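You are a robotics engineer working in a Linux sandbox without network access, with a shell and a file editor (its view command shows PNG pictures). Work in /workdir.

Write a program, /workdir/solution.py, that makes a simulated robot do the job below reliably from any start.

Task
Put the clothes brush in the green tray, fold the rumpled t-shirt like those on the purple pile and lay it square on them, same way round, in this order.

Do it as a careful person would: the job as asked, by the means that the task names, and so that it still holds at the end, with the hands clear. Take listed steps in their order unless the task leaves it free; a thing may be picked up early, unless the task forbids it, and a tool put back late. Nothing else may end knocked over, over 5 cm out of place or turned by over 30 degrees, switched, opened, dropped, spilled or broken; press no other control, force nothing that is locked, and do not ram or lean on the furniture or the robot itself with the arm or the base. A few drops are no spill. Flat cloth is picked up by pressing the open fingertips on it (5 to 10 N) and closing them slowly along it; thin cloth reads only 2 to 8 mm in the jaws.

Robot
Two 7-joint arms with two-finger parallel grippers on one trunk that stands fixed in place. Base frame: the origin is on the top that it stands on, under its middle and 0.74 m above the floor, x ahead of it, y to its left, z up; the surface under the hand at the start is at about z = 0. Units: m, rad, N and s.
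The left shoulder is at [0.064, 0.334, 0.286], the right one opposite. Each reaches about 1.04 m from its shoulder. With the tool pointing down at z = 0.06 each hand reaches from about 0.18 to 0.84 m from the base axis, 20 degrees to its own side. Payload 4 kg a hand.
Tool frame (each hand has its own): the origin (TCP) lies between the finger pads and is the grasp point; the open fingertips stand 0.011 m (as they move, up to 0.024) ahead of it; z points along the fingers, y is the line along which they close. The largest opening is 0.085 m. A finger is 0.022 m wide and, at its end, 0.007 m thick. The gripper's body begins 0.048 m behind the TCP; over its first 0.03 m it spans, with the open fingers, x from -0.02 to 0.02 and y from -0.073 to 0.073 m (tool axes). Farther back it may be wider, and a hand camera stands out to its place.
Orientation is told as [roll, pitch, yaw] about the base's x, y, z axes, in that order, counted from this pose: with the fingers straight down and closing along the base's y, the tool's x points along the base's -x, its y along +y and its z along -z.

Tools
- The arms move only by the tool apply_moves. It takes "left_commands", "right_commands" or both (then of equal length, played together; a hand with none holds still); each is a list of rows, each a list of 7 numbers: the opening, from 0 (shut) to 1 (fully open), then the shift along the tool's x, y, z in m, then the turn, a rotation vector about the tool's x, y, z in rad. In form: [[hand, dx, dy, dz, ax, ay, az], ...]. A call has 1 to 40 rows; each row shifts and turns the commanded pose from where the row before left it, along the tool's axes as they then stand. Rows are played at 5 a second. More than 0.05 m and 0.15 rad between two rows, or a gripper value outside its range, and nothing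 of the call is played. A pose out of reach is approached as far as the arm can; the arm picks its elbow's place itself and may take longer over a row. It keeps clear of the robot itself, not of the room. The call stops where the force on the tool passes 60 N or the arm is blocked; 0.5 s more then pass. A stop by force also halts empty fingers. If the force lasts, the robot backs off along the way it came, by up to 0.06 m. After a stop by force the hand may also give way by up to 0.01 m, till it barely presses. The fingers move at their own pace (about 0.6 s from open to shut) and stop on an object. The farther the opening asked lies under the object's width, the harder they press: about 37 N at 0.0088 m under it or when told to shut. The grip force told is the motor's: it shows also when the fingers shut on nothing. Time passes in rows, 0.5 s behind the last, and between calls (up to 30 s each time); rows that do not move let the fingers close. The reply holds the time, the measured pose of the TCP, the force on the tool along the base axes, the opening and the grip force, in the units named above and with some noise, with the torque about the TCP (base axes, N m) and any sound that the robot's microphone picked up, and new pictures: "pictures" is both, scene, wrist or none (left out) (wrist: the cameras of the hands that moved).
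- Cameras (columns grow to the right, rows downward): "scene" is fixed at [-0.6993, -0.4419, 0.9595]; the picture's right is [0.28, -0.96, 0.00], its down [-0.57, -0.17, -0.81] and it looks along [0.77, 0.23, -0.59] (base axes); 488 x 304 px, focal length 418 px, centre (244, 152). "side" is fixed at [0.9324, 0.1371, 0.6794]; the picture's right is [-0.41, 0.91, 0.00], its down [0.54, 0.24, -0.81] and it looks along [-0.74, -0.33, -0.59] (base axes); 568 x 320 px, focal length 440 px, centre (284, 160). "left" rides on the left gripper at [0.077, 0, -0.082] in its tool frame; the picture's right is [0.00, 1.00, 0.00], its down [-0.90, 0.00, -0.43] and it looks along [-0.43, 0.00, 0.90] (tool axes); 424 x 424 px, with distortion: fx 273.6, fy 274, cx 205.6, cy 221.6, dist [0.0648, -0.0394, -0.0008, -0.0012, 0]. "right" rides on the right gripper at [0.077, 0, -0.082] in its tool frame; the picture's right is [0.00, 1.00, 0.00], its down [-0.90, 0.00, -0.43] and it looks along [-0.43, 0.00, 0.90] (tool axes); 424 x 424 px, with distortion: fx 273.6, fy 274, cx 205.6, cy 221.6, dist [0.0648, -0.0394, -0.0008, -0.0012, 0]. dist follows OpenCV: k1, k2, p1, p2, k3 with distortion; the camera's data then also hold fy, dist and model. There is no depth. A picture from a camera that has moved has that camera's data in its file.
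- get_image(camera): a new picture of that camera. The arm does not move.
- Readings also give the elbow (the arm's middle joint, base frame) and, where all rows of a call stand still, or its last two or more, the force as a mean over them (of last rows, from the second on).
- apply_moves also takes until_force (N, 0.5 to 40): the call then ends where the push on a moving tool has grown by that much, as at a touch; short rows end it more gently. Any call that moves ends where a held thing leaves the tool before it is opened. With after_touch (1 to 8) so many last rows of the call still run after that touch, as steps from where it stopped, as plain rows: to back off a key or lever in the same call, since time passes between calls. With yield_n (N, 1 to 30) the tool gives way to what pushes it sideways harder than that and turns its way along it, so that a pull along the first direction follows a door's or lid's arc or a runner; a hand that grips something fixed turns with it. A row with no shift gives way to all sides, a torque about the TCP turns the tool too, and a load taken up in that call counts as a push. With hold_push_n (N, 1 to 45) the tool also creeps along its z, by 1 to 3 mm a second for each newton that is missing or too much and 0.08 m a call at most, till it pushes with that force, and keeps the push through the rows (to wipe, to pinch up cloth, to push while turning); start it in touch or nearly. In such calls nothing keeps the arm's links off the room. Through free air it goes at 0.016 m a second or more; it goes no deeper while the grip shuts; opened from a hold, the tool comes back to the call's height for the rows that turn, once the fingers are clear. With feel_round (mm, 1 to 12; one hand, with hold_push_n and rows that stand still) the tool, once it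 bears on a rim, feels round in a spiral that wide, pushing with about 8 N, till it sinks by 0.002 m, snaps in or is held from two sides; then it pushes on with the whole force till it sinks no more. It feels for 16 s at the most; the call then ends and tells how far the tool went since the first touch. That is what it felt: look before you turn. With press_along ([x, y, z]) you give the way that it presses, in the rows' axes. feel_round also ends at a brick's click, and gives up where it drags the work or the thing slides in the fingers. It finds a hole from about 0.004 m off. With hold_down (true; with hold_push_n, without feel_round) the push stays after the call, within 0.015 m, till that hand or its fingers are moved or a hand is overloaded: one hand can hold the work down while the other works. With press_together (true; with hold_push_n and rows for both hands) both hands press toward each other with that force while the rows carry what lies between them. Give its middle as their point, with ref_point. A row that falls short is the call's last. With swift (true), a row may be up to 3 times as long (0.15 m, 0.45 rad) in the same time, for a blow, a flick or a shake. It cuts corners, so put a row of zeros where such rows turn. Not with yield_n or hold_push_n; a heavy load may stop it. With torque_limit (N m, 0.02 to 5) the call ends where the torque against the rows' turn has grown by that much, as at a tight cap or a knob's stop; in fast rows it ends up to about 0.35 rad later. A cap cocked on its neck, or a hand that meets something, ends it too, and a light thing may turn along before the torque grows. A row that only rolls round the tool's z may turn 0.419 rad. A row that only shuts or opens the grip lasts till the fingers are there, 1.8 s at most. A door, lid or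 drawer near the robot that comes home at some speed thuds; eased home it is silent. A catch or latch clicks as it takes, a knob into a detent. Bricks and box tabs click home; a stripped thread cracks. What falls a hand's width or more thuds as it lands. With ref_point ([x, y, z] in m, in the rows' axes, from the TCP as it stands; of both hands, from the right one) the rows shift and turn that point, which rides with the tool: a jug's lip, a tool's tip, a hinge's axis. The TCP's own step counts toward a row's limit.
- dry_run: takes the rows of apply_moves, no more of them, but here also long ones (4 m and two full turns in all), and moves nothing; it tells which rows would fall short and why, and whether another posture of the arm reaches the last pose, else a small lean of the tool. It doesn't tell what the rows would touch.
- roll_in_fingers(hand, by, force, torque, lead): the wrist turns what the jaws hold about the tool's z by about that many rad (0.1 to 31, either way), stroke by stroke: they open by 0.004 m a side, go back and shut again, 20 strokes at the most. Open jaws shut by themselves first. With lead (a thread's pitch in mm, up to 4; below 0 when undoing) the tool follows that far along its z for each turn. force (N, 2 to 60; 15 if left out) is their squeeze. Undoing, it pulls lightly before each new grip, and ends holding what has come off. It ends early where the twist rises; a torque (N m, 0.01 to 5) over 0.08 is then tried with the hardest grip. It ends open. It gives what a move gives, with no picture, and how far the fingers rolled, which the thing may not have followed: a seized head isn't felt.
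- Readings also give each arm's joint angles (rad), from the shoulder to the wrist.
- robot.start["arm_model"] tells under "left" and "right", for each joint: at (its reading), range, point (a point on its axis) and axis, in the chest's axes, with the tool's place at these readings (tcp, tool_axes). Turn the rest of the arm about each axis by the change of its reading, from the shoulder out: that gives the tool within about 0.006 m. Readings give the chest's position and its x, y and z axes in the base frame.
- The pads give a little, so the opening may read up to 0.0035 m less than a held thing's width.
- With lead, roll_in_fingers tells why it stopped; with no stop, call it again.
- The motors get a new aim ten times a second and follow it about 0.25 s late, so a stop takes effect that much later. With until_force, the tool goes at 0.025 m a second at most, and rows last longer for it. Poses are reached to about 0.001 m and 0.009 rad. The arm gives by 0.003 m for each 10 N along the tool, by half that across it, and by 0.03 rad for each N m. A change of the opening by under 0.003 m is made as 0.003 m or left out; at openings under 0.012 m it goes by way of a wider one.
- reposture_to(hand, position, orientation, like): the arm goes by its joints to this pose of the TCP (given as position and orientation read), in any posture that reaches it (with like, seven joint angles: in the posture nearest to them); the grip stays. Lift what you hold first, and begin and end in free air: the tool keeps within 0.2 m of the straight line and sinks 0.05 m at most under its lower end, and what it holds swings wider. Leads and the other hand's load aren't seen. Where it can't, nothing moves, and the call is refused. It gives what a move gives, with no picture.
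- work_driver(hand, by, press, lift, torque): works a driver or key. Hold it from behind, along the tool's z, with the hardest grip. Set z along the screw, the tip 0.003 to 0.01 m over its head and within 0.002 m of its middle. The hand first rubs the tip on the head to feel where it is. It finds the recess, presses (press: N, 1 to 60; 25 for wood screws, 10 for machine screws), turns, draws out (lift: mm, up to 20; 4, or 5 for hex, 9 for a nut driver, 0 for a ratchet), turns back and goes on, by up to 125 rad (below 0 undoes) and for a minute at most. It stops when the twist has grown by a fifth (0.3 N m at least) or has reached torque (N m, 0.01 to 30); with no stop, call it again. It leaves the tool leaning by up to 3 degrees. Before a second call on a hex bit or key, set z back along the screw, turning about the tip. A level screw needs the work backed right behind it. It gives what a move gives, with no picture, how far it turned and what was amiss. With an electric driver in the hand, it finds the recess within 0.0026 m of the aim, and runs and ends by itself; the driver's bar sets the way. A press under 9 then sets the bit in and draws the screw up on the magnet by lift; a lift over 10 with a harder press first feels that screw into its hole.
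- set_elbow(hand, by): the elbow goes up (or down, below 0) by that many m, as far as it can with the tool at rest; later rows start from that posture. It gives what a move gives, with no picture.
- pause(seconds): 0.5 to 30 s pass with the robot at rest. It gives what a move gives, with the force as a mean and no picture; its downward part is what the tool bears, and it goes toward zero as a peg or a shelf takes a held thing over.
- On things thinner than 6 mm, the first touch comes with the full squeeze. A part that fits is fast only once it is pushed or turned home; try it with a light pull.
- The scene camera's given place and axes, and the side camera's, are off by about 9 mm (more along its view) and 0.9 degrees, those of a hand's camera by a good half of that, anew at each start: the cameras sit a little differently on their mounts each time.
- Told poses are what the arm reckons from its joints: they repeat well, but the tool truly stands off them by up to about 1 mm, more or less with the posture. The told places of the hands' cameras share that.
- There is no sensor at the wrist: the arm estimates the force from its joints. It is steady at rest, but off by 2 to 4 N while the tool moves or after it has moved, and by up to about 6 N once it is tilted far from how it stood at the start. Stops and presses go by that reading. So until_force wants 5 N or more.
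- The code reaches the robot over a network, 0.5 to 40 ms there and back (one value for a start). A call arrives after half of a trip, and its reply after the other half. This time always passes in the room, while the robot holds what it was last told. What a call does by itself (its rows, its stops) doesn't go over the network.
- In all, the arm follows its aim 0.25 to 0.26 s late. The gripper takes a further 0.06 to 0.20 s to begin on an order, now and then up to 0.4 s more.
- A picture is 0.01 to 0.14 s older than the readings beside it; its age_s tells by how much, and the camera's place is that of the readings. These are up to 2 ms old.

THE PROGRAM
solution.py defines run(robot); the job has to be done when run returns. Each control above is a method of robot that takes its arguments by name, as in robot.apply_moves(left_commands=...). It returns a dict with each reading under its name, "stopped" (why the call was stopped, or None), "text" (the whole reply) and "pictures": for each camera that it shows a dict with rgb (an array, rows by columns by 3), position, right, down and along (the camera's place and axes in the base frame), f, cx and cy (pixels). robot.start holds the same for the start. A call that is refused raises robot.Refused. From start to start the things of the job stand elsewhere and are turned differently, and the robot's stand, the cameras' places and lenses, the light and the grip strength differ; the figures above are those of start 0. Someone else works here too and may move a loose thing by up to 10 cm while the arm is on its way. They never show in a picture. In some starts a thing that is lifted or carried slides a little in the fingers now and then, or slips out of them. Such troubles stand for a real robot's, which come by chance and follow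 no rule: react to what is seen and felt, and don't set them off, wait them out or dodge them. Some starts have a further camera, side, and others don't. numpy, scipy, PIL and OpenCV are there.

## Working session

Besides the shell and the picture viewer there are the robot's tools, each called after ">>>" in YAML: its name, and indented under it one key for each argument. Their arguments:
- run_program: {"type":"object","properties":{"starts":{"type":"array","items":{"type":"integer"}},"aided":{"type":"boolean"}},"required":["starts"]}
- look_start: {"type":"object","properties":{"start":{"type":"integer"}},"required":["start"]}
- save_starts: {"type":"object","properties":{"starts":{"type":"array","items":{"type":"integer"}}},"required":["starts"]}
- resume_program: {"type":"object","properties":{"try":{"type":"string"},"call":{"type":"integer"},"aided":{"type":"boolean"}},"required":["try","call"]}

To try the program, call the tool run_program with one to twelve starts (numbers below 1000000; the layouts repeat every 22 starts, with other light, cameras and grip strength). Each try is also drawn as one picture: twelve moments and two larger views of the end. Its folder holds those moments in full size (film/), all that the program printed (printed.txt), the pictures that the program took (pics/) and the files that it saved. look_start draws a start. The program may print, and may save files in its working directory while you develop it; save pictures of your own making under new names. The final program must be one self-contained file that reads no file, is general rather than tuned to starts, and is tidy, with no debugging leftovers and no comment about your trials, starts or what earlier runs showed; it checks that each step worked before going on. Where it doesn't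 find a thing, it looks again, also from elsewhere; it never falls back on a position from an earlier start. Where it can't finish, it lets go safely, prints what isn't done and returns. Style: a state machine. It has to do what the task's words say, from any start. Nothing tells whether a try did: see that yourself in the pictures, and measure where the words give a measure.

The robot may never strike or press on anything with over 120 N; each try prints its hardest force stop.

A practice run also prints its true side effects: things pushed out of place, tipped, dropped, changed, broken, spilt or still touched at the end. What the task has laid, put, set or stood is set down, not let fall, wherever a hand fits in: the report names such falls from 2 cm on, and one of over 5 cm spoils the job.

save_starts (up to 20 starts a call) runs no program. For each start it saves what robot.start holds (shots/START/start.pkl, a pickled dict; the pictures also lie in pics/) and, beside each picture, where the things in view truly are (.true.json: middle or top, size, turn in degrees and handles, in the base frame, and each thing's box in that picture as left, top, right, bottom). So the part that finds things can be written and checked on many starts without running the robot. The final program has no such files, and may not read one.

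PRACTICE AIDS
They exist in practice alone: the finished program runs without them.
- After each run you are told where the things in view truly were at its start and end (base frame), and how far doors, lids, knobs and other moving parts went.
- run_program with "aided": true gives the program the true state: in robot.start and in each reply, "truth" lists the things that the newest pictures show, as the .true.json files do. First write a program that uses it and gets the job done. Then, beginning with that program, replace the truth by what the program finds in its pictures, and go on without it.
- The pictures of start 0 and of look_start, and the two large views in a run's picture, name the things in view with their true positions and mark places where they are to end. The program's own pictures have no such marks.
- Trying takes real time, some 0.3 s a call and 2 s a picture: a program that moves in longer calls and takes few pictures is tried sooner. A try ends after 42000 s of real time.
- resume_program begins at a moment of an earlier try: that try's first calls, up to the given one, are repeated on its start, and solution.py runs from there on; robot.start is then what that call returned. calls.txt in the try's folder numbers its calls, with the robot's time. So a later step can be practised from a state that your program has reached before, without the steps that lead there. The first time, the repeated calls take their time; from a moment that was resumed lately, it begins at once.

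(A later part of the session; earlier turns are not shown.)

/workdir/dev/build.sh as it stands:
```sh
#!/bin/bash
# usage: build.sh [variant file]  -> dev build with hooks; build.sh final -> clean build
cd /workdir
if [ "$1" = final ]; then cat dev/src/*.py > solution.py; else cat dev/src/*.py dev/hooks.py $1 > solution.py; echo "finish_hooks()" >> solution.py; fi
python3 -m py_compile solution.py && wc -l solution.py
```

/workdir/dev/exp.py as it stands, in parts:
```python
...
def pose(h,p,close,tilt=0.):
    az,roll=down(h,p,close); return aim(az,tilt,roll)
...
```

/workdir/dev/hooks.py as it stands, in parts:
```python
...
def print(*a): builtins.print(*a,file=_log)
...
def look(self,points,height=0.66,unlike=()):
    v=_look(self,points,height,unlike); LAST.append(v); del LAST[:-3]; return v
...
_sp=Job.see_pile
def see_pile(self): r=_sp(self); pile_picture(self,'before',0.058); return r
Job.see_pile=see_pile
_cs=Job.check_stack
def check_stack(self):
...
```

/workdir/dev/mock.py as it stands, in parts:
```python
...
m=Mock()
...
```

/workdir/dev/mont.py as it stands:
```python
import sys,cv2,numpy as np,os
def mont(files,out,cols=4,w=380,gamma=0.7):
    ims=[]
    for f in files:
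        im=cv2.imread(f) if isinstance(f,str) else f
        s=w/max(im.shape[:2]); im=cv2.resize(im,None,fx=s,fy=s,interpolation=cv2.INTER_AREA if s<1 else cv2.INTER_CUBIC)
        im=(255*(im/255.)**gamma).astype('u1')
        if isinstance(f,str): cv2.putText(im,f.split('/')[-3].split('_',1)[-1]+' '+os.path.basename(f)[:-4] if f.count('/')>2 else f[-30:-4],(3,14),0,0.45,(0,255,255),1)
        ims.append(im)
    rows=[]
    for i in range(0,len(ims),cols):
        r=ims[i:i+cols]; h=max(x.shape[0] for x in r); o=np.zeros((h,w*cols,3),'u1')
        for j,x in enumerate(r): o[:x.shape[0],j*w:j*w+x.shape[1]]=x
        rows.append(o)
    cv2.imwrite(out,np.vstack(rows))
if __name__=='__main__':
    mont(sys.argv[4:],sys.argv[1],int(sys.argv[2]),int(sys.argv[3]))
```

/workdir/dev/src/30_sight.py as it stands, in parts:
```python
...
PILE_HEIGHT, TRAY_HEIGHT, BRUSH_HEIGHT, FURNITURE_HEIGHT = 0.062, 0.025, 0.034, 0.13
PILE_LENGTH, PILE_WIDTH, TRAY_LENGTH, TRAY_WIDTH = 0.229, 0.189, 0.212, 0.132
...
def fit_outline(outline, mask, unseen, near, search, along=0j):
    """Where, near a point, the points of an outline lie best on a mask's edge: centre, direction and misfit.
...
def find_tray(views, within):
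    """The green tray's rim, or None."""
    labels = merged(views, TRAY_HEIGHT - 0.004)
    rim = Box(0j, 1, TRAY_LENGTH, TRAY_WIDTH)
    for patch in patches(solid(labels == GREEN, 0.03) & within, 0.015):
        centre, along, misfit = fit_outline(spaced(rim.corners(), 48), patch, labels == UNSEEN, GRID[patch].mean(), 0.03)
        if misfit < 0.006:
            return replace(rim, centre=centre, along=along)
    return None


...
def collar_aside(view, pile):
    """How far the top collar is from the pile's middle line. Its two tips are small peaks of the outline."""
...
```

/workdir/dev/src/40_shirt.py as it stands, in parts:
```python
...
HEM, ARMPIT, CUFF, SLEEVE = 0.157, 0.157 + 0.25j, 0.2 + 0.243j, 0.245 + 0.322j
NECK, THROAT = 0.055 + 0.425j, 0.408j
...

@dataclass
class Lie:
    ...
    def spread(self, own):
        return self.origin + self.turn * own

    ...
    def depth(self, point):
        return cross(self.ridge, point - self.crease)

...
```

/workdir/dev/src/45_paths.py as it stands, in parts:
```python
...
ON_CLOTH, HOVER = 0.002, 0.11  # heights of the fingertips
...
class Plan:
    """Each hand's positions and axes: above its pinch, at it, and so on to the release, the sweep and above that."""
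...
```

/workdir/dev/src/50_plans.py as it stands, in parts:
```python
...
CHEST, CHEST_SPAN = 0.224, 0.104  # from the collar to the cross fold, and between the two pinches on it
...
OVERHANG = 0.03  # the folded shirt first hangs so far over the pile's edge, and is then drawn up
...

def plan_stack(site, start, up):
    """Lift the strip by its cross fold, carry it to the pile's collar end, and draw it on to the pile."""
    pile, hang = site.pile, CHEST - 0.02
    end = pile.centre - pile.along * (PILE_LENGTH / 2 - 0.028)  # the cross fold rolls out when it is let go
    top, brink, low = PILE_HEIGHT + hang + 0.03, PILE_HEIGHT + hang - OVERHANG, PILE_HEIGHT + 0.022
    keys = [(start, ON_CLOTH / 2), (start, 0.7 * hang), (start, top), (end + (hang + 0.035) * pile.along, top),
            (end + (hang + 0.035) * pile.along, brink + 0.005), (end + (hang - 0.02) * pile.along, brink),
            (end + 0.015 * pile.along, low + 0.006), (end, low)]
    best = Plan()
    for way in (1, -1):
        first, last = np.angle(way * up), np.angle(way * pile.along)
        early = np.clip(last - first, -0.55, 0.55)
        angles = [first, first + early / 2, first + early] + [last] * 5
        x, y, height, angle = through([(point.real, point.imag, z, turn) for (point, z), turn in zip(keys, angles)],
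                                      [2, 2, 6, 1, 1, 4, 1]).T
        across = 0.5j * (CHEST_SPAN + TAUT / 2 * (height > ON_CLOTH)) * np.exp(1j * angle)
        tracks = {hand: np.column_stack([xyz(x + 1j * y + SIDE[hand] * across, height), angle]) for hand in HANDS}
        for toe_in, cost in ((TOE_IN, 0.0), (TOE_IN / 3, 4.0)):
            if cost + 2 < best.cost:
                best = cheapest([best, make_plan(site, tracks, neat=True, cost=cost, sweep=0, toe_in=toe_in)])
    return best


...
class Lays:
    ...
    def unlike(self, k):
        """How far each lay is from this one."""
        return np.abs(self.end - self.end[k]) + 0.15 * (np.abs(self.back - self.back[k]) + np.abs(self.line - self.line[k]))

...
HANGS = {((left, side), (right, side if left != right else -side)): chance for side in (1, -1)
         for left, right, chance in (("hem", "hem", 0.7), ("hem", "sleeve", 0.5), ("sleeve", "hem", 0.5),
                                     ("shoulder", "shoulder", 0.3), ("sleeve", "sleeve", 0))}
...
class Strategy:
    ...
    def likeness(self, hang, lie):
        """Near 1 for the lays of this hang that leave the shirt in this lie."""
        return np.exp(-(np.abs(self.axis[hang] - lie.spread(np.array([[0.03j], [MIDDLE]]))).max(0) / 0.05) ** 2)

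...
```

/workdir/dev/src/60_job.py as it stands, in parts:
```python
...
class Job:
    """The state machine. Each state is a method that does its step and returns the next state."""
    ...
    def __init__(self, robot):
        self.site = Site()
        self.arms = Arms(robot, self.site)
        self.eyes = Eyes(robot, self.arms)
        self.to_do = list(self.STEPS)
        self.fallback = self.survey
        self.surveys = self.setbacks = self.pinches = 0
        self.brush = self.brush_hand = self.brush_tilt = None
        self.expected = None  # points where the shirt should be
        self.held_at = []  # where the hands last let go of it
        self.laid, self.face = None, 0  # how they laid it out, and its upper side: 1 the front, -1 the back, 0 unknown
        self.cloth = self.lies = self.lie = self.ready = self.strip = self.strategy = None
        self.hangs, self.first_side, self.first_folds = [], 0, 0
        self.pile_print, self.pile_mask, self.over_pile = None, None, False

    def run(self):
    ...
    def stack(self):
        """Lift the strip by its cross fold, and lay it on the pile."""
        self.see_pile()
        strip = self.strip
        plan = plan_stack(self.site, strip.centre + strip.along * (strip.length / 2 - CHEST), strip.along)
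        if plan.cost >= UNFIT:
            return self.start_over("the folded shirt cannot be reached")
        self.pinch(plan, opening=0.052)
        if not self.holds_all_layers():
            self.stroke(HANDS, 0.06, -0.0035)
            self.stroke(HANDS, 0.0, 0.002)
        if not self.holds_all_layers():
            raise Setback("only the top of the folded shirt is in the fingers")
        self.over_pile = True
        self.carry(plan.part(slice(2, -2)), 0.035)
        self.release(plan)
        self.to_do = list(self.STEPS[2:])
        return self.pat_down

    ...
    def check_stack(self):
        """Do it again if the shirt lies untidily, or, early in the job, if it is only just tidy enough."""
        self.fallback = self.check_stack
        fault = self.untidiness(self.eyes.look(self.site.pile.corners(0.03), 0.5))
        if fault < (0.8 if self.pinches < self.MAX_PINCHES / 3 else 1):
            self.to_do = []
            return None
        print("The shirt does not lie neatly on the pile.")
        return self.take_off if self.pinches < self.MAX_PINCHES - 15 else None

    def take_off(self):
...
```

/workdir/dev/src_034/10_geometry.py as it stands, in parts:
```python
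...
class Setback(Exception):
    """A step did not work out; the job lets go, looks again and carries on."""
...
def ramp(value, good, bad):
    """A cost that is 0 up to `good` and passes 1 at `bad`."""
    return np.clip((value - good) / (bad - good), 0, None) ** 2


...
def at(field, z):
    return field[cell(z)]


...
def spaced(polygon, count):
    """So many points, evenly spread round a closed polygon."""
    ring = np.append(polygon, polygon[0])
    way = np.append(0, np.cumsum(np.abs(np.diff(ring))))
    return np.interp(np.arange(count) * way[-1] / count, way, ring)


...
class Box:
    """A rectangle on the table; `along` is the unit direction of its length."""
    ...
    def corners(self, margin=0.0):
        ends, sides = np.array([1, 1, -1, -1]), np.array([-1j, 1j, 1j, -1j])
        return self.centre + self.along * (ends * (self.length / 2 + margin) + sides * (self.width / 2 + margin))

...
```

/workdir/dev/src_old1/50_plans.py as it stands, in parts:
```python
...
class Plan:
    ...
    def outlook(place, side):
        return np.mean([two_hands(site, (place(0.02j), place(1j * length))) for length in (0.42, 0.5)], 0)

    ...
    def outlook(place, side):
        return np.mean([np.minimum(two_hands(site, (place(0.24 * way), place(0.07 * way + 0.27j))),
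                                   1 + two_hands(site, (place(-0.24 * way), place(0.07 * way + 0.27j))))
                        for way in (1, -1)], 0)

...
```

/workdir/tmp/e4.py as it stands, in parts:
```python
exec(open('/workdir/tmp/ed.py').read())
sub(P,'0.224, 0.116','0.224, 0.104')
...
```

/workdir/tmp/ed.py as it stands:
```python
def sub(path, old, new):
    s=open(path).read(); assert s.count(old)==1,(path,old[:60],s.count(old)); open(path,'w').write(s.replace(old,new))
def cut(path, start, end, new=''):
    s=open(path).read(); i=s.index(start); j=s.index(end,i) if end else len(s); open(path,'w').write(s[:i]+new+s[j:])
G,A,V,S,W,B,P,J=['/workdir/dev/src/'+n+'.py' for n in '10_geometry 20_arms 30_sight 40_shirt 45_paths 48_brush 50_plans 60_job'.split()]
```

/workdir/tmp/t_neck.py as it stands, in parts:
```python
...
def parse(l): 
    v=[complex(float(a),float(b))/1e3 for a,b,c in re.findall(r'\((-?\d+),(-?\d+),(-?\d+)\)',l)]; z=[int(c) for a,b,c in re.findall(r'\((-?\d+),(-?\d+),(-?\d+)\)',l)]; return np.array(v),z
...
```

View /workdir/tmp/m.png

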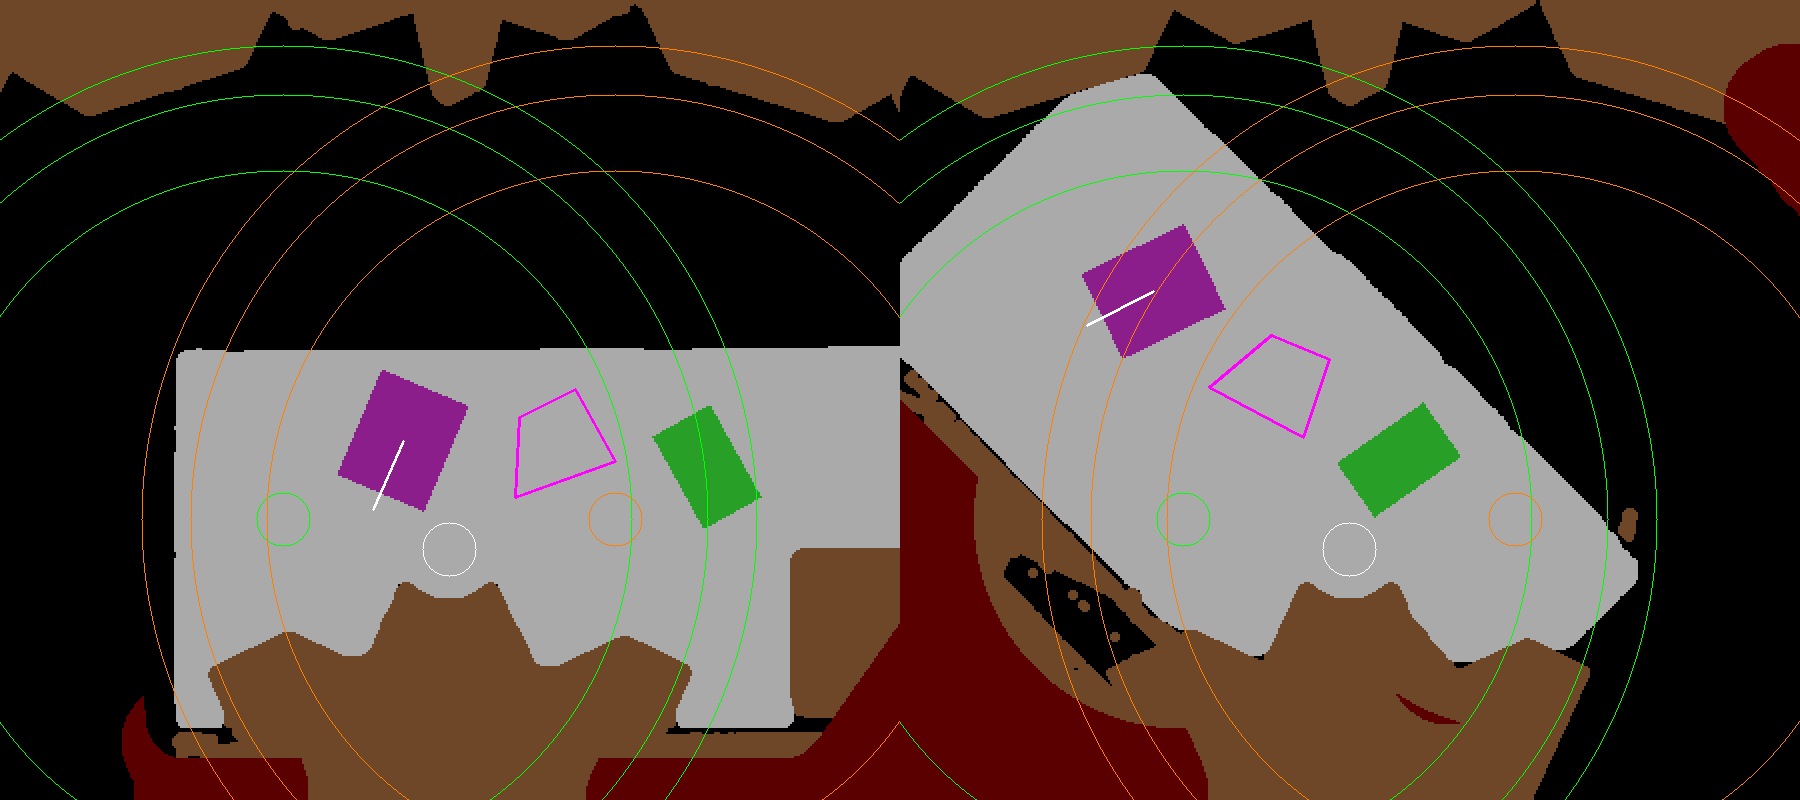

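>>> look_start:
  start: 25

```text
t: 0.0
left_position: [0.4586, -0.0297, 0.3647]
left_orientation: [0.002, 0.0, -0.002]
left_ft_force: [0.0, 0.0, 0.0]
left_moment: [0.0, 0.0, 0.0]
left_grip_width: 0.0851
left_finger_force: 0.1
left_joint angles: [0.637, 0.574, -0.209, 0.897, 0.115, 1.681, 2.342]
left_elbow: [0.246, 0.1989, 0.6399]
right_position: [0.3708, -0.3973, 0.323]
right_orientation: [0.0, 0.0, -0.002]
right_ft_force: [0.0, 0.0, 0.0]
right_moment: [0.0, 0.0, 0.0]
right_grip_width: 0.0851
right_finger_force: 0.1
right_joint angles: [1.799, -0.738, 1.166, 1.805, 0.668, 1.658, 2.456]
right_elbow: [0.1321, -0.599, 0.6009]
chest position: [0.0001, -0.0001, 0.2858]
chest axes: [[1.0, -0.0002, 0.0], [0.0002, 1.0, 0.0], [0.0, 0.0, 1.0]]
pictures: runs/039_start25/pics/000_scene.png, runs/039_start25/pics/000_right.png, runs/039_start25/pics/000_left.png, runs/039_start25/pics/000_side.png
```

```bash
cd /workdir; awk 'length>120{print FILENAME":"FNR": "$0}' dev/src/*.py; cat dev/src/*.py > tmp/all.py; python3 -m pyflakes tmp/all.py 2>&1 | head; python3 - <<'E'
import re,collections,ast
s=open('/workdir/tmp/all.py').read(); c=collections.Counter(re.findall(r'[A-Za-z_]\w*',re.sub(r'#.*|""".*?"""','',s)))
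t=ast.parse(s)
for n in ast.walk(t):
    if isinstance(n,(ast.FunctionDef,ast.ClassDef)) and c[n.name]<2: print('unused def',n.name)
    if isinstance(n,ast.Name) and isinstance(n.ctx,ast.Store) and c[n.id]<2: print('unused',n.id)
    if isinstance(n,ast.Attribute) and isinstance(n.ctx,ast.Store) and c[n.attr]<2: print('unused attr',n.attr)
    if isinstance(n,ast.FunctionDef):
        st={m.id for m in ast.walk(n) if isinstance(m,ast.Name) and isinstance(m.ctx,ast.Store)}|{a.arg for a in n.args.args}; ld={m.id for m in ast.walk(n) if isinstance(m,ast.Name) and isinstance(m.ctx,ast.Load)}
        if st-ld-{'_'}: print(n.name,st-ld-{'_'})
print([s[:m.start()].count('\n') for m in re.finditer(r'\n\n\n\n',s)],[s[:m.start()].count('\n') for m in re.finditer(r'[^\n]\n\n?(def |class |# ---)',s) if not s[:m.start()+1].endswith('dataclass')])
E
cat dev/mockall.sh; cat dev/src/48_brush.py
```

```text
dev/src/30_sight.py:220:         centre, along, misfit = fit_outline(spaced(rim.corners(), 48), patch, labels == UNSEEN, GRID[patch].mean(), 0.03)
dev/src/40_shirt.py:64:         if self.depth(self.spread(np.array([HEM, -HEM, ARMPIT + 0.1j, -np.conj(ARMPIT + 0.1j), THROAT]))).min() > -0.015:
dev/src/50_plans.py:100:             + ramp(off_segment(BASE[OTHER[hand]], BASE[hand], point), 0.26, 0.16) + ramp(at(site.tall, point), 0.08, 0.05))
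dev/src/50_plans.py:133:             self.cost += 0.6 * aloft(site, hand, stops[hand][1:]).max(0) + ramp(at(site.room, skimmed).min(0), 0.05, 0.02)
dev/src/50_plans.py:154:         return np.abs(self.end - self.end[k]) + 0.15 * (np.abs(self.back - self.back[k]) + np.abs(self.line - self.line[k]))
dev/src/50_plans.py:278:             tried = {hang: tried[hang] + 99 * self.likeness(hang, lie) ** 4 + 2 * self.likeness(hang, lie) for hang in HANGS}
dev/src/50_plans.py:334:             estimate += 4 * min(outlook[k] / 6, 2) * np.exp(-(lays.unlike(k) / 0.12) ** 2) + 99 * (lays.unlike(k) < 0.05)
dev/src/60_job.py:421:                 aside = cross(pile.along, self.pile_print - pile.centre) - EMBLEM_ASIDE  # side faces mislead the outline
python3.13: No module named pyflakes
[] [485, 1198, 1609]
#!/bin/bash
printf '%s\n' "$@" | xargs -P2 -n1 env OMP_NUM_THREADS=1 OPENBLAS_NUM_THREADS=1 python3 /workdir/dev/mock.py 2>&1 | cut -c1-400
# ----------------------------------------------------------------------------- planning for the brush

def brush_poses(hand, point, height, yaw, tilt):
    """Poses for a grip on the level brush, and above it: their strain, and the arm's body."""
    axes = tool_axes(yaw, tilt * np.exp(1j * yaw))
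    joints, strain = posture(hand, xyz(point, np.array([height, 0.24])), axes[..., None, :, :])
    return axes, strain.max(-1), body(hand, joints)


def plan_into_tray(site, hand, tilt):
    """The cost and the tool's axes for setting the brush down in the tray."""
    askew = np.array([0, 0, 0.2, 0.2, -0.2, -0.2])
    axes, strain, balls = brush_poses(hand, site.tray.centre, BRUSH_HEIGHT,
                                      np.angle(site.tray.along) + askew + np.pi * np.arange(6), tilt)
    cost = strain + 2 * np.abs(askew) + ramp(gap_between(balls[..., 4:, :], MAST_BALLS).min(-1), 0.05, 0.01)
    cost += UNFIT * (strain > 1.3)
    return cost.min(), axes[cost.argmin()]


def plan_brush(site, brush, height):
    """The hand, tilt and tool axes for taking the brush, such that it can go on into the tray."""
    options = []
    for hand in HANDS:
        for tilt in np.arange(-6, 7) * 0.1:
            axes, strain, balls = brush_poses(hand, brush.centre, height,
                                              np.angle(brush.along) + np.array([0, np.pi]), tilt)
            cost = strain + tilt ** 2 + ramp(site.gap(balls[..., :-2, :]).min(-1), 0.02, 0.003) + UNFIT * (strain > 1.3)
            options.append((cost.min() + min(plan_into_tray(site, hand, tilt)[0], 20), hand, tilt, axes[cost.argmin()]))
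    cost, *choice = min(options, key=lambda option: option[0])
    if cost >= UNFIT:
        raise Setback("the brush is out of reach")
    return choice
```

```bash
cd /workdir; cat > tmp/e5.py <<'E'
exec(open('/workdir/tmp/ed.py').read())
sub(V,'''    rim = Box(0j, 1, TRAY_LENGTH, TRAY_WIDTH)
''','''    rim = Box(0j, 1, TRAY_LENGTH, TRAY_WIDTH)
    outline = spaced(rim.corners(), 48)
''')
sub(V,'fit_outline(spaced(rim.corners(), 48), patch,','fit_outline(outline, patch,')
sub(S,'''        if self.depth(self.spread(np.array([HEM, -HEM, ARMPIT + 0.1j, -np.conj(ARMPIT + 0.1j), THROAT]))).min() > -0.015:
''','''        corners = np.array([HEM, -HEM, ARMPIT + 0.1j, -np.conj(ARMPIT + 0.1j), THROAT])
        if self.depth(self.spread(corners)).min() > -0.015:
''')
sub(P,'''0.26, 0.16) + ramp(at(site.tall, point), 0.08, 0.05))''','''0.26, 0.16)
            + ramp(at(site.tall, point), 0.08, 0.05))''')
sub(P,'''stops[hand][1:]).max(0) + ramp(at(site.room, skimmed).min(0), 0.05, 0.02)''','''stops[hand][1:]).max(0)
            self.cost += ramp(at(site.room, skimmed).min(0), 0.05, 0.02)''')
sub(P,'''        return np.abs(self.end - self.end[k]) + 0.15 * (np.abs(self.back - self.back[k]) + np.abs(self.line - self.line[k]))''',
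'''        turned = np.abs(self.back - self.back[k]) + np.abs(self.line - self.line[k])
        return np.abs(self.end - self.end[k]) + 0.15 * turned''')
sub(P,'''            tried = {hang: tried[hang] + 99 * self.likeness(hang, lie) ** 4 + 2 * self.likeness(hang, lie) for hang in HANGS}
''','''            for other in HANGS:
                tried[other] += 99 * self.likeness(other, lie) ** 4 + 2 * self.likeness(other, lie)
''')
sub(P,'''            estimate += 4 * min(outlook[k] / 6, 2) * np.exp(-(lays.unlike(k) / 0.12) ** 2) + 99 * (lays.unlike(k) < 0.05)
''','''            apart = lays.unlike(k)
            estimate += 4 * min(outlook[k] / 6, 2) * np.exp(-(apart / 0.12) ** 2) + 99 * (apart < 0.05)
''')
sub(J,'''    def see_pile(self):
''','''    def see_pile(self):
        """Find the pile from close by. Its print gives its middle line, as its side faces mislead the outline."""
''')
sub(J,'  # side faces mislead the outline','')
for f in (G,A,V,S,W,B,P):
    s=open(f).read().rstrip('\n')+'\n\n\n'; open(f,'w').write(s)
E
python3 tmp/e5.py; awk 'length>120{print FILENAME":"FNR": "$0}' dev/src/*.py; cat > dev/v20.py <<'E'
_insp=Job.inspect
def inspect(self):
    if self.pinches>22: print('dev cap'); return None
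    return _insp(self)
Job.inspect=inspect
_unt=Job.untidiness
def untidiness(self,view): f=_unt(self,view); print('  fault %.2f collar %.0f'%(f,1e3*collar_aside(view,self.site.pile))); return f
Job.untidiness=untidiness
E
dev/build.sh dev/v20.py; time dev/mockall.sh 0 5; for s in 0 5; do grep "^==\|^[A-Za-z_]*:\|Done\|Not done\|fault\|TRACE" tmp/m_start$s/log.txt | sed 's/ t [0-9.]*$//' | tr '\n' ';' | cut -c1-1500; echo; done
```

```text
2251 solution.py
0 t330 bad 0 D0.6 D0.4 O1.7 hesl7.9 F3.6 G0.3 T3.5 | [] Done. neck 0.095 -0.005
5 t310 bad 0 D0.9 D0.9 O3.6 shsh16.3 F4.3 G0.8 T2.2 | [] Done. neck 0.087 -0.013
== survey;== take_brush;== place_brush;== check_brush;== inspect;== make_out;== draw_out;== inspect;== make_out;== open_strip;== draw_out;== inspect;== make_out;== open_strip;== inspect;== make_out;== spread;== inspect;== fold_first;== check_first;== fold_second;== check_strip;== stack;== pat_down;== check_stack;  fault 0.32 collar 0;Done.;

== survey;== take_brush;== place_brush;== check_brush;== inspect;== make_out;== draw_out;== inspect;== make_out;== open_strip;== draw_out;== inspect;== make_out;== open_strip;== inspect;== make_out;== spread;== inspect;== fold_first;== check_first;== fold_second;== check_strip;== stack;== pat_down;== check_stack;  fault 0.70 collar -16;Done.;

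real	1m57.128s
user	3m31.217s
sys	0m15.258s
```

```bash
cd /workdir; cat dev/v20.py > tmp/v20t.py; cat >> tmp/v20t.py <<'E'
_cg=Job.check_grip; N=[0]
def check_grip(self,hands):
    _cg(self,hands)
    if max(self.arms.pose[h][0][2] for h in hands)>0.25:
        N[0]+=1
        if N[0] in(1,4): raise Setback('forced')
Job.check_grip=check_grip
_pb=Job.place_brush; M=[0]
def place_brush(self):
    M[0]+=1
    if M[0]==1: raise Setback('forced')
    return _pb(self)
Job.place_brush=place_brush
E
dev/build.sh tmp/v20t.py; dev/mockall.sh 7 8; for s in 7 8; do grep -A11 "forced" tmp/m_start$s/log.txt | cut -c1-130; grep -A12 TRACE tmp/m_start$s/log.txt | head -20; done | head -80; dev/build.sh dev/v20.py; rm -rf dev/src_040; cp -r dev/src dev/src_040
```

```text
2264 solution.py
7 t867 bad 5 D1.0 D1.3 D0.8 O1.8 D1.0 O1.9 hesl13.9 F4.3 G0.4 T2.4 X1.0 D0.6 O1.6 shsh13.4 hehe9.7 F5.0 G0.4 T3.2 X1.0 O1.7 slsl16.5 hehe13.1 shsh12.9 | ['place_brush: forced', 'draw_out: forced', 'open_strip: forced', 'Not done: fold the t-shirt; lay it on the pile'] Not done: fold the t neck 0.060 0.373
8 t961 bad 12 D0.9 D0.7 D1.0 O3.4 D0.8 O4.2 shsh13.1 F4.0 G0.9 T2.0 X0.9 D1.0 O4.7 shsh12.5 F4.0 G0.9 T2.0 X1.0 D0.9 O4.2 shsh14.8 hehe11.8 F5.0 G0.9 T2.0 X0.9 | ['place_brush: forced', 'draw_out: forced', 'open_strip: forced', 'Not done: lay it on the pile'] Not done: lay it on  neck -0.072 0.230
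place_brush: forced
   t61.3 +0.7 r0 n1 l [0.222 0.582 0.460] F[0 0 0] w60.0 dq[0.0 0.0 0.0]  
   t64.3 r0 repost r [0.444 -0.268 0.300] dq 0.00 
   t65.0 +0.7 r0 n1 r [0.444 -0.268 0.300] F[0 0 0] w41.6 dq[-0.0 0.0 0.0]  
   t66.7 +1.7 r0 n6 r [0.444 -0.268 0.140] F[0 0 0] w41.6 dq[-0.0 0.0 0.0]  
   t68.0 +1.3 r0 n4 until r [0.444 -0.268 0.027] F[0 0 0] w41.6 dq[-0.0 0.0 0.0]  
   t68.7 +0.7 r0 n1 l [0.222 0.582 0.460] F[0 0 0] w60.0 dq[0.0 0.0 0.0] r [0.444 -0.268 0.027] F[0 0 0] w60.0 dq[-0.0 0.0 0.0]  
   t70.2 +1.5 r0 n5 r [0.444 -0.268 0.200] F[0 0 0] w60.0 dq[-0.0 0.0 0.0]  
== take_brush t 70.20000000000002
   t73.2 r0 repost r [0.222 -0.582 0.460] dq 0.00 
   t76.2 r0 repost l [0.504 0.352 0.436] dq 0.00 
   t79.2 r0 repost l [0.421 -0.125 0.359] dq 0.00 
--
draw_out: forced
   t132.6 +0.7 r0 n1 l [0.222 0.582 0.460] F[0 0 0] w60.0 dq[0.0 0.0 0.0]  
   t135.6 r0 repost r [0.444 -0.268 0.300] dq 0.00 
   t136.3 +0.7 r0 n1 r [0.444 -0.268 0.300] F[0 0 0] w5.0 dq[0.0 0.0 0.0]  
   t138.0 +1.7 r0 n6 r [0.444 -0.268 0.140] F[0 0 0] w5.0 dq[0.0 0.0 0.0]  
   t139.3 +1.3 r0 n4 until r [0.444 -0.268 0.027] F[0 0 0] w5.0 dq[0.0 0.0 0.0]  
   t140.0 +0.7 r0 n1 l [0.222 0.582 0.460] F[0 0 0] w60.0 dq[0.0 0.0 0.0] r [0.444 -0.268 0.027] F[0 0 0] w60.0 dq[0.0 0.0 0.0]  
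   t141.5 +1.5 r0 n5 r [0.444 -0.268 0.200] F[0 0 0] w60.0 dq[0.0 0.0 0.0]  
== inspect t 141.5
   t144.5 r0 repost r [0.222 -0.582 0.460] dq 0.00 
   t147.5 r0 repost l [0.436 0.320 0.513] dq 0.00 
   t150.5 r0 repost l [0.298 -0.052 0.553] dq 0.00 
--
open_strip: forced
   t220.1 +0.7 r0 n1 l [0.363 -0.306 0.395] F[0 0 0] w60.0 dq[0.0 0.0 0.0]  
   t223.1 r0 repost r [0.428 -0.684 0.300] dq 0.00 
   t226.1 r0 repost l [0.580 0.297 0.489] dq 0.00 
   t229.1 r0 repost l [0.222 0.582 0.460] dq 0.00 
   t229.8 +0.7 r0 n1 r [0.428 -0.684 0.300] F[0 0 0] w5.0 dq[0.0 0.0 0.0]  
   t231.5 +1.7 r0 n6 r [0.428 -0.684 0.140] F[0 0 0] w5.0 dq[0.0 0.0 0.0]  
   t232.8 +1.3 r0 n4 until r [0.428 -0.684 0.027] F[0 0 0] w5.0 dq[0.0 0.0 0.0]  
   t233.5 +0.7 r0 n1 l [0.222 0.582 0.460] F[0 0 0] w60.0 dq[0.0 0.0 0.0] r [0.428 -0.684 0.027] F[0 0 0] w60.0 dq[0.0 0.0 0.0]  
   t235.0 +1.5 r0 n5 r [0.428 -0.684 0.200] F[0 0 0] w60.0 dq[0.0 0.0 0.0]  
== inspect t 234.9999999999999
   t238.0 r0 repost r [0.290 -0.577 0.559] dq 0.00 
place_brush: forced
   t52.3 +0.7 r0 n1 r [0.222 -0.582 0.460] F[0 0 0] w60.0 dq[0.0 0.0 0.0]  
   t55.3 r0 repost l [0.508 0.740 0.300] dq 0.00 
   t56.0 +0.7 r0 n1 l [0.508 0.740 0.300] F[0 0 0] w41.6 dq[0.0 0.0 -0.0]  
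   t57.7 +1.7 r0 n6 l [0.508 0.740 0.140] F[0 0 0] w41.6 dq[0.0 0.0 -0.0]  
   t59.0 +1.3 r0 n4 until l [0.508 0.740 0.027] F[0 0 0] w41.6 dq[0.0 0.0 -0.0]  
   t59.7 +0.7 r0 n1 l [0.508 0.740 0.027] F[0 0 0] w60.0 dq[0.0 0.0 -0.0] r [0.222 -0.582 0.460] F[0 0 0] w60.0 dq[0.0 0.0 0.0]  
   t61.2 +1.5 r0 n5 l [0.508 0.740 0.200] F[0 0 0] w60.0 dq[0.0 0.0 -0.0]  
== take_brush t 61.20000000000002
   t64.2 r0 repost l [0.375 0.765 0.359] dq 0.00 
   t64.9 +0.7 r0 n1 l [0.375 0.765 0.359] F[0 0 0] w85.0 dq[0.0 0.0 -0.0]  
  brush (0.508,0.740) 0.157 x 0.049 top 0.034 in tray 0.296 0.919
--
draw_out: forced
   t109.3 +0.7 r0 n1 r [0.222 -0.582 0.460] F[0 0 0] w60.0 dq[0.0 0.0 0.0]  
   t112.3 r0 repost l [0.396 0.100 0.300] dq 0.00 
   t113.0 +0.7 r0 n1 l [0.396 0.100 0.300] F[0 0 0] w5.0 dq[0.0 0.0 -0.0]  
   t114.7 +1.7 r0 n6 l [0.396 0.100 0.140] F[0 0 0] w5.0 dq[0.0 0.0 -0.0]  
   t116.0 +1.3 r0 n4 until l [0.396 0.100 0.027] F[0 0 0] w5.0 dq[0.0 0.0 -0.0]  
   t116.7 +0.7 r0 n1 l [0.396 0.100 0.027] F[0 0 0] w60.0 dq[0.0 0.0 -0.0] r [0.222 -0.582 0.460] F[0 0 0] w60.0 dq[0.0 0.0 0.0]  
   t118.2 +1.5 r0 n5 l [0.396 0.100 0.200] F[0 0 0] w60.0 dq[0.0 0.0 -0.0]  
== inspect t 118.20000000000005
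   t121.2 r0 repost r [0.381 -0.331 0.512] dq 0.00 
   t124.2 r0 repost r [0.248 -0.050 0.559] dq 0.00 
   t127.2 r0 repost l [0.222 0.582 0.460] dq 0.00 
--
open_strip: forced
   t207.7 +0.7 r0 n1 l [0.365 0.298 0.394] F[0 0 0] w60.0 dq[0.0 0.0 -0.0]  
   t210.7 r0 repost r [0.380 0.068 0.300] dq 0.00 
   t213.7 r0 repost l [0.222 0.582 0.460] dq 0.00 
   t214.4 +0.7 r0 n1 r [0.380 0.068 0.300] F[0 0 0] w5.0 dq[0.0 0.0 0.0]  
   t216.1 +1.7 r0 n6 r [0.380 0.068 0.140] F[0 0 0] w5.0 dq[0.0 0.0 0.0]  
   t217.4 +1.3 r0 n4 until r [0.380 0.068 0.027] F[0 0 0] w5.0 dq[0.0 0.0 0.0]  
   t218.1 +0.7 r0 n1 l [0.222 0.582 0.460] F[0 0 0] w60.0 dq[0.0 0.0 0.0] r [0.380 0.068 0.027] F[0 0 0] w60.0 dq[0.0 0.0 0.0]  
   t219.6 +1.5 r0 n5 r [0.380 0.068 0.200] F[0 0 0] w60.0 dq[0.0 0.0 0.0]  
== inspect t 219.59999999999994
   t222.6 r0 repost r [0.288 -0.081 0.559] dq 0.00 
   t223.3 +0.7 r0 n1 r [0.288 -0.081 0.559] F[0 0 0] w85.0 dq[0.0 0.0 -0.0]  
2251 solution.py
```

```bash
cd /workdir; grep -h "fault\|stack along\|MOCK\|BAD" tmp/m_start[78]/log.txt | cut -c1-150 | uniq -c | head -40; grep -n "HINGE\|0\.017\|bad" dev/mock.py | cut -c1-220; python3 dev/mont.py tmp/m.png 5 360 tmp/m_start[78]/p_*after.png
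```

```text
      1   fault 1.39 collar 32
      1   stack along -133 115 across -87 105 print (0.007,0.011)
      1 BAD gap 0.00931214
      1 BAD gap 0.0042847637
      1 BAD gap 0.00320651
      1 BAD gap 0.005383948
      1 BAD gap 0.008768814
      1   fault 1.30 collar -22
      1   stack along -138 103 across -97 90 print (-0.002,-0.009)
      1   fault 0.83 collar 18
      1   stack along -130 113 across -87 100 print (0.004,0.000)
      1 BAD gap 0.00045422837
      1 BAD gap -0.006564103
      1 BAD gap -0.004630316
      1 BAD gap -0.00095942616
      1 BAD gap 0.0029143319
      1 BAD gap 0.006952258
      1   fault 0.83 collar 14
      1   stack along -130 112 across -87 99 print (0.002,-0.000)
      1 BAD gap 0.004420165
      1 BAD gap -0.008122671
      1 BAD gap -0.0036891662
      1 BAD gap 0.0008167736
      1 BAD gap 0.005382646
      1 BAD gap 0.009998579
      1   fault 1.04 collar 24
      1   stack along -130 114 across -88 98 print (0.001,0.006)
18:        m.print=at(EMBLEM.mask(),m.own)&((m.own.imag<0.268)|(rng.random(len(m.own))<0.35)); m.bad=0
28:                if c>1.6 and m.st['t']>3 or abs(q[6])>3.05 or m.p[h][2]<0.017: print('BAD pose',h,np.round(m.p[h],3),np.round(q,2),c); m.bad+=1
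31:            if g<0.01: print('BAD gap',g); m.bad+=1
40:        if g<0.005 or abs(q[6])>3.05: print('BAD reposture',g,q); m.bad+=1
96:builtins.print(s,'t%.0f'%m.st['t'],'bad',m.bad,' '.join(ab.get(l.split()[2],l.split()[2][7:])+l.split()[3] for l in log if l.startswith('picture') and len(l.split())>3),'|',[l[:60] for l in log if ': ' in l and not l.
```

View /workdir/tmp/m.png

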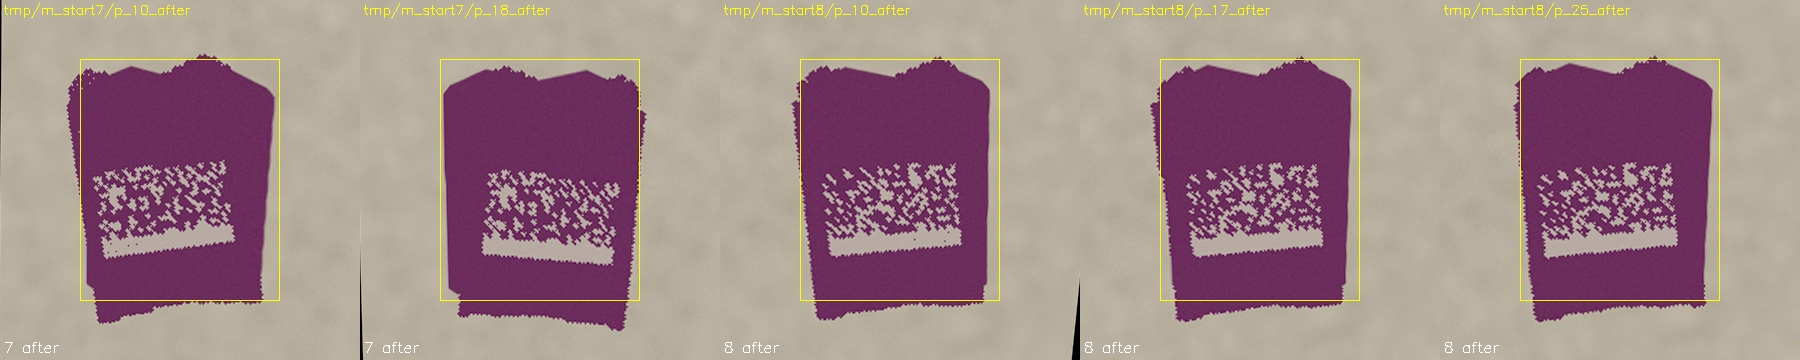

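```bash
cd /workdir; cat > tmp/e6.py <<'E'
exec(open('/workdir/tmp/ed.py').read())
cut(P,'def plan_stack(site, start, up):','''        early = np.clip(last''','''def plan_stack(site, start, up, skew=0.0):
    """Lift the strip by its cross fold, carry it to the pile's collar end, and draw it on to the pile.

    The path makes up for the `skew` with which the shirt is expected to land.
    """
    along, hang = site.pile.along * np.exp(-1j * skew), CHEST - 0.02
    end = site.pile.centre - site.pile.along * (PILE_LENGTH / 2 - 0.028)  # the cross fold rolls out when it is let go
    top, brink, low = PILE_HEIGHT + hang + 0.03, PILE_HEIGHT + hang - OVERHANG, PILE_HEIGHT + 0.022
    keys = [(start, ON_CLOTH / 2), (start, 0.7 * hang), (start, top), (end + (hang + 0.035) * along, top),
            (end + (hang + 0.035) * along, brink + 0.005), (end + (hang - 0.02) * along, brink),
            (end + 0.015 * along, low + 0.006), (end, low)]
    best = Plan()
    for way in (1, -1):
        first, last = np.angle(way * up), np.angle(way * along)
''')
sub(J,'(strip.length / 2 - CHEST), strip.along)','(strip.length / 2 - CHEST), strip.along, self.skew)')
sub(J,'''        self.pile_print, self.pile_mask, self.over_pile = None, None, False
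''','''        self.pile_print, self.pile_mask, self.over_pile, self.skew = None, None, False, 0.0
''')
sub(J,'''        fault = self.untidiness(self.eyes.look(self.site.pile.corners(0.03), 0.5))
        if fault < (''','''        view = self.eyes.look(self.site.pile.corners(0.03), 0.5)
        if self.untidiness(view) < (''')
sub(J,'''        print("The shirt does not lie neatly on the pile.")
''','''        print("The shirt does not lie neatly on the pile.")
        self.skew = np.clip(self.skew + 0.4 * collar_aside(view, self.site.pile) / CHEST, -0.07, 0.07)
''')
E
python3 tmp/e6.py; dev/build.sh dev/v20.py; dev/mockall.sh 7 8; grep -h "fault" tmp/m_start[78]/log.txt; rm -rf dev/src_040; cp -r dev/src dev/src_040
```

```text
2255 solution.py
8 t552 bad 3 D1.0 D1.1 O3.5 shsh13.8 F3.9 G0.9 T2.0 X0.9 D1.1 O3.9 slhe15.6 F3.9 G0.9 T2.0 | [] Done. neck 0.084 0.009
7 t892 bad 4 D0.9 D0.8 O1.8 slsl10.7 hehe7.7 F5.0 G0.5 T3.2 X1.0 D0.7 O1.7 shsh13.4 hehe9.7 F5.0 G0.4 T3.3 X0.9 D0.7 O1.9 slsl10.9 hehe7.7 F5.0 G0.4 T3.6 X1.0 | ['Not done: lay it on the pile'] Not done: lay it on  neck -0.024 0.312
  fault 1.42 collar -24
  fault 1.06 collar -12
  fault 1.06 collar -8
  fault 0.93 collar 20
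  fault 0.67 collar 14
```

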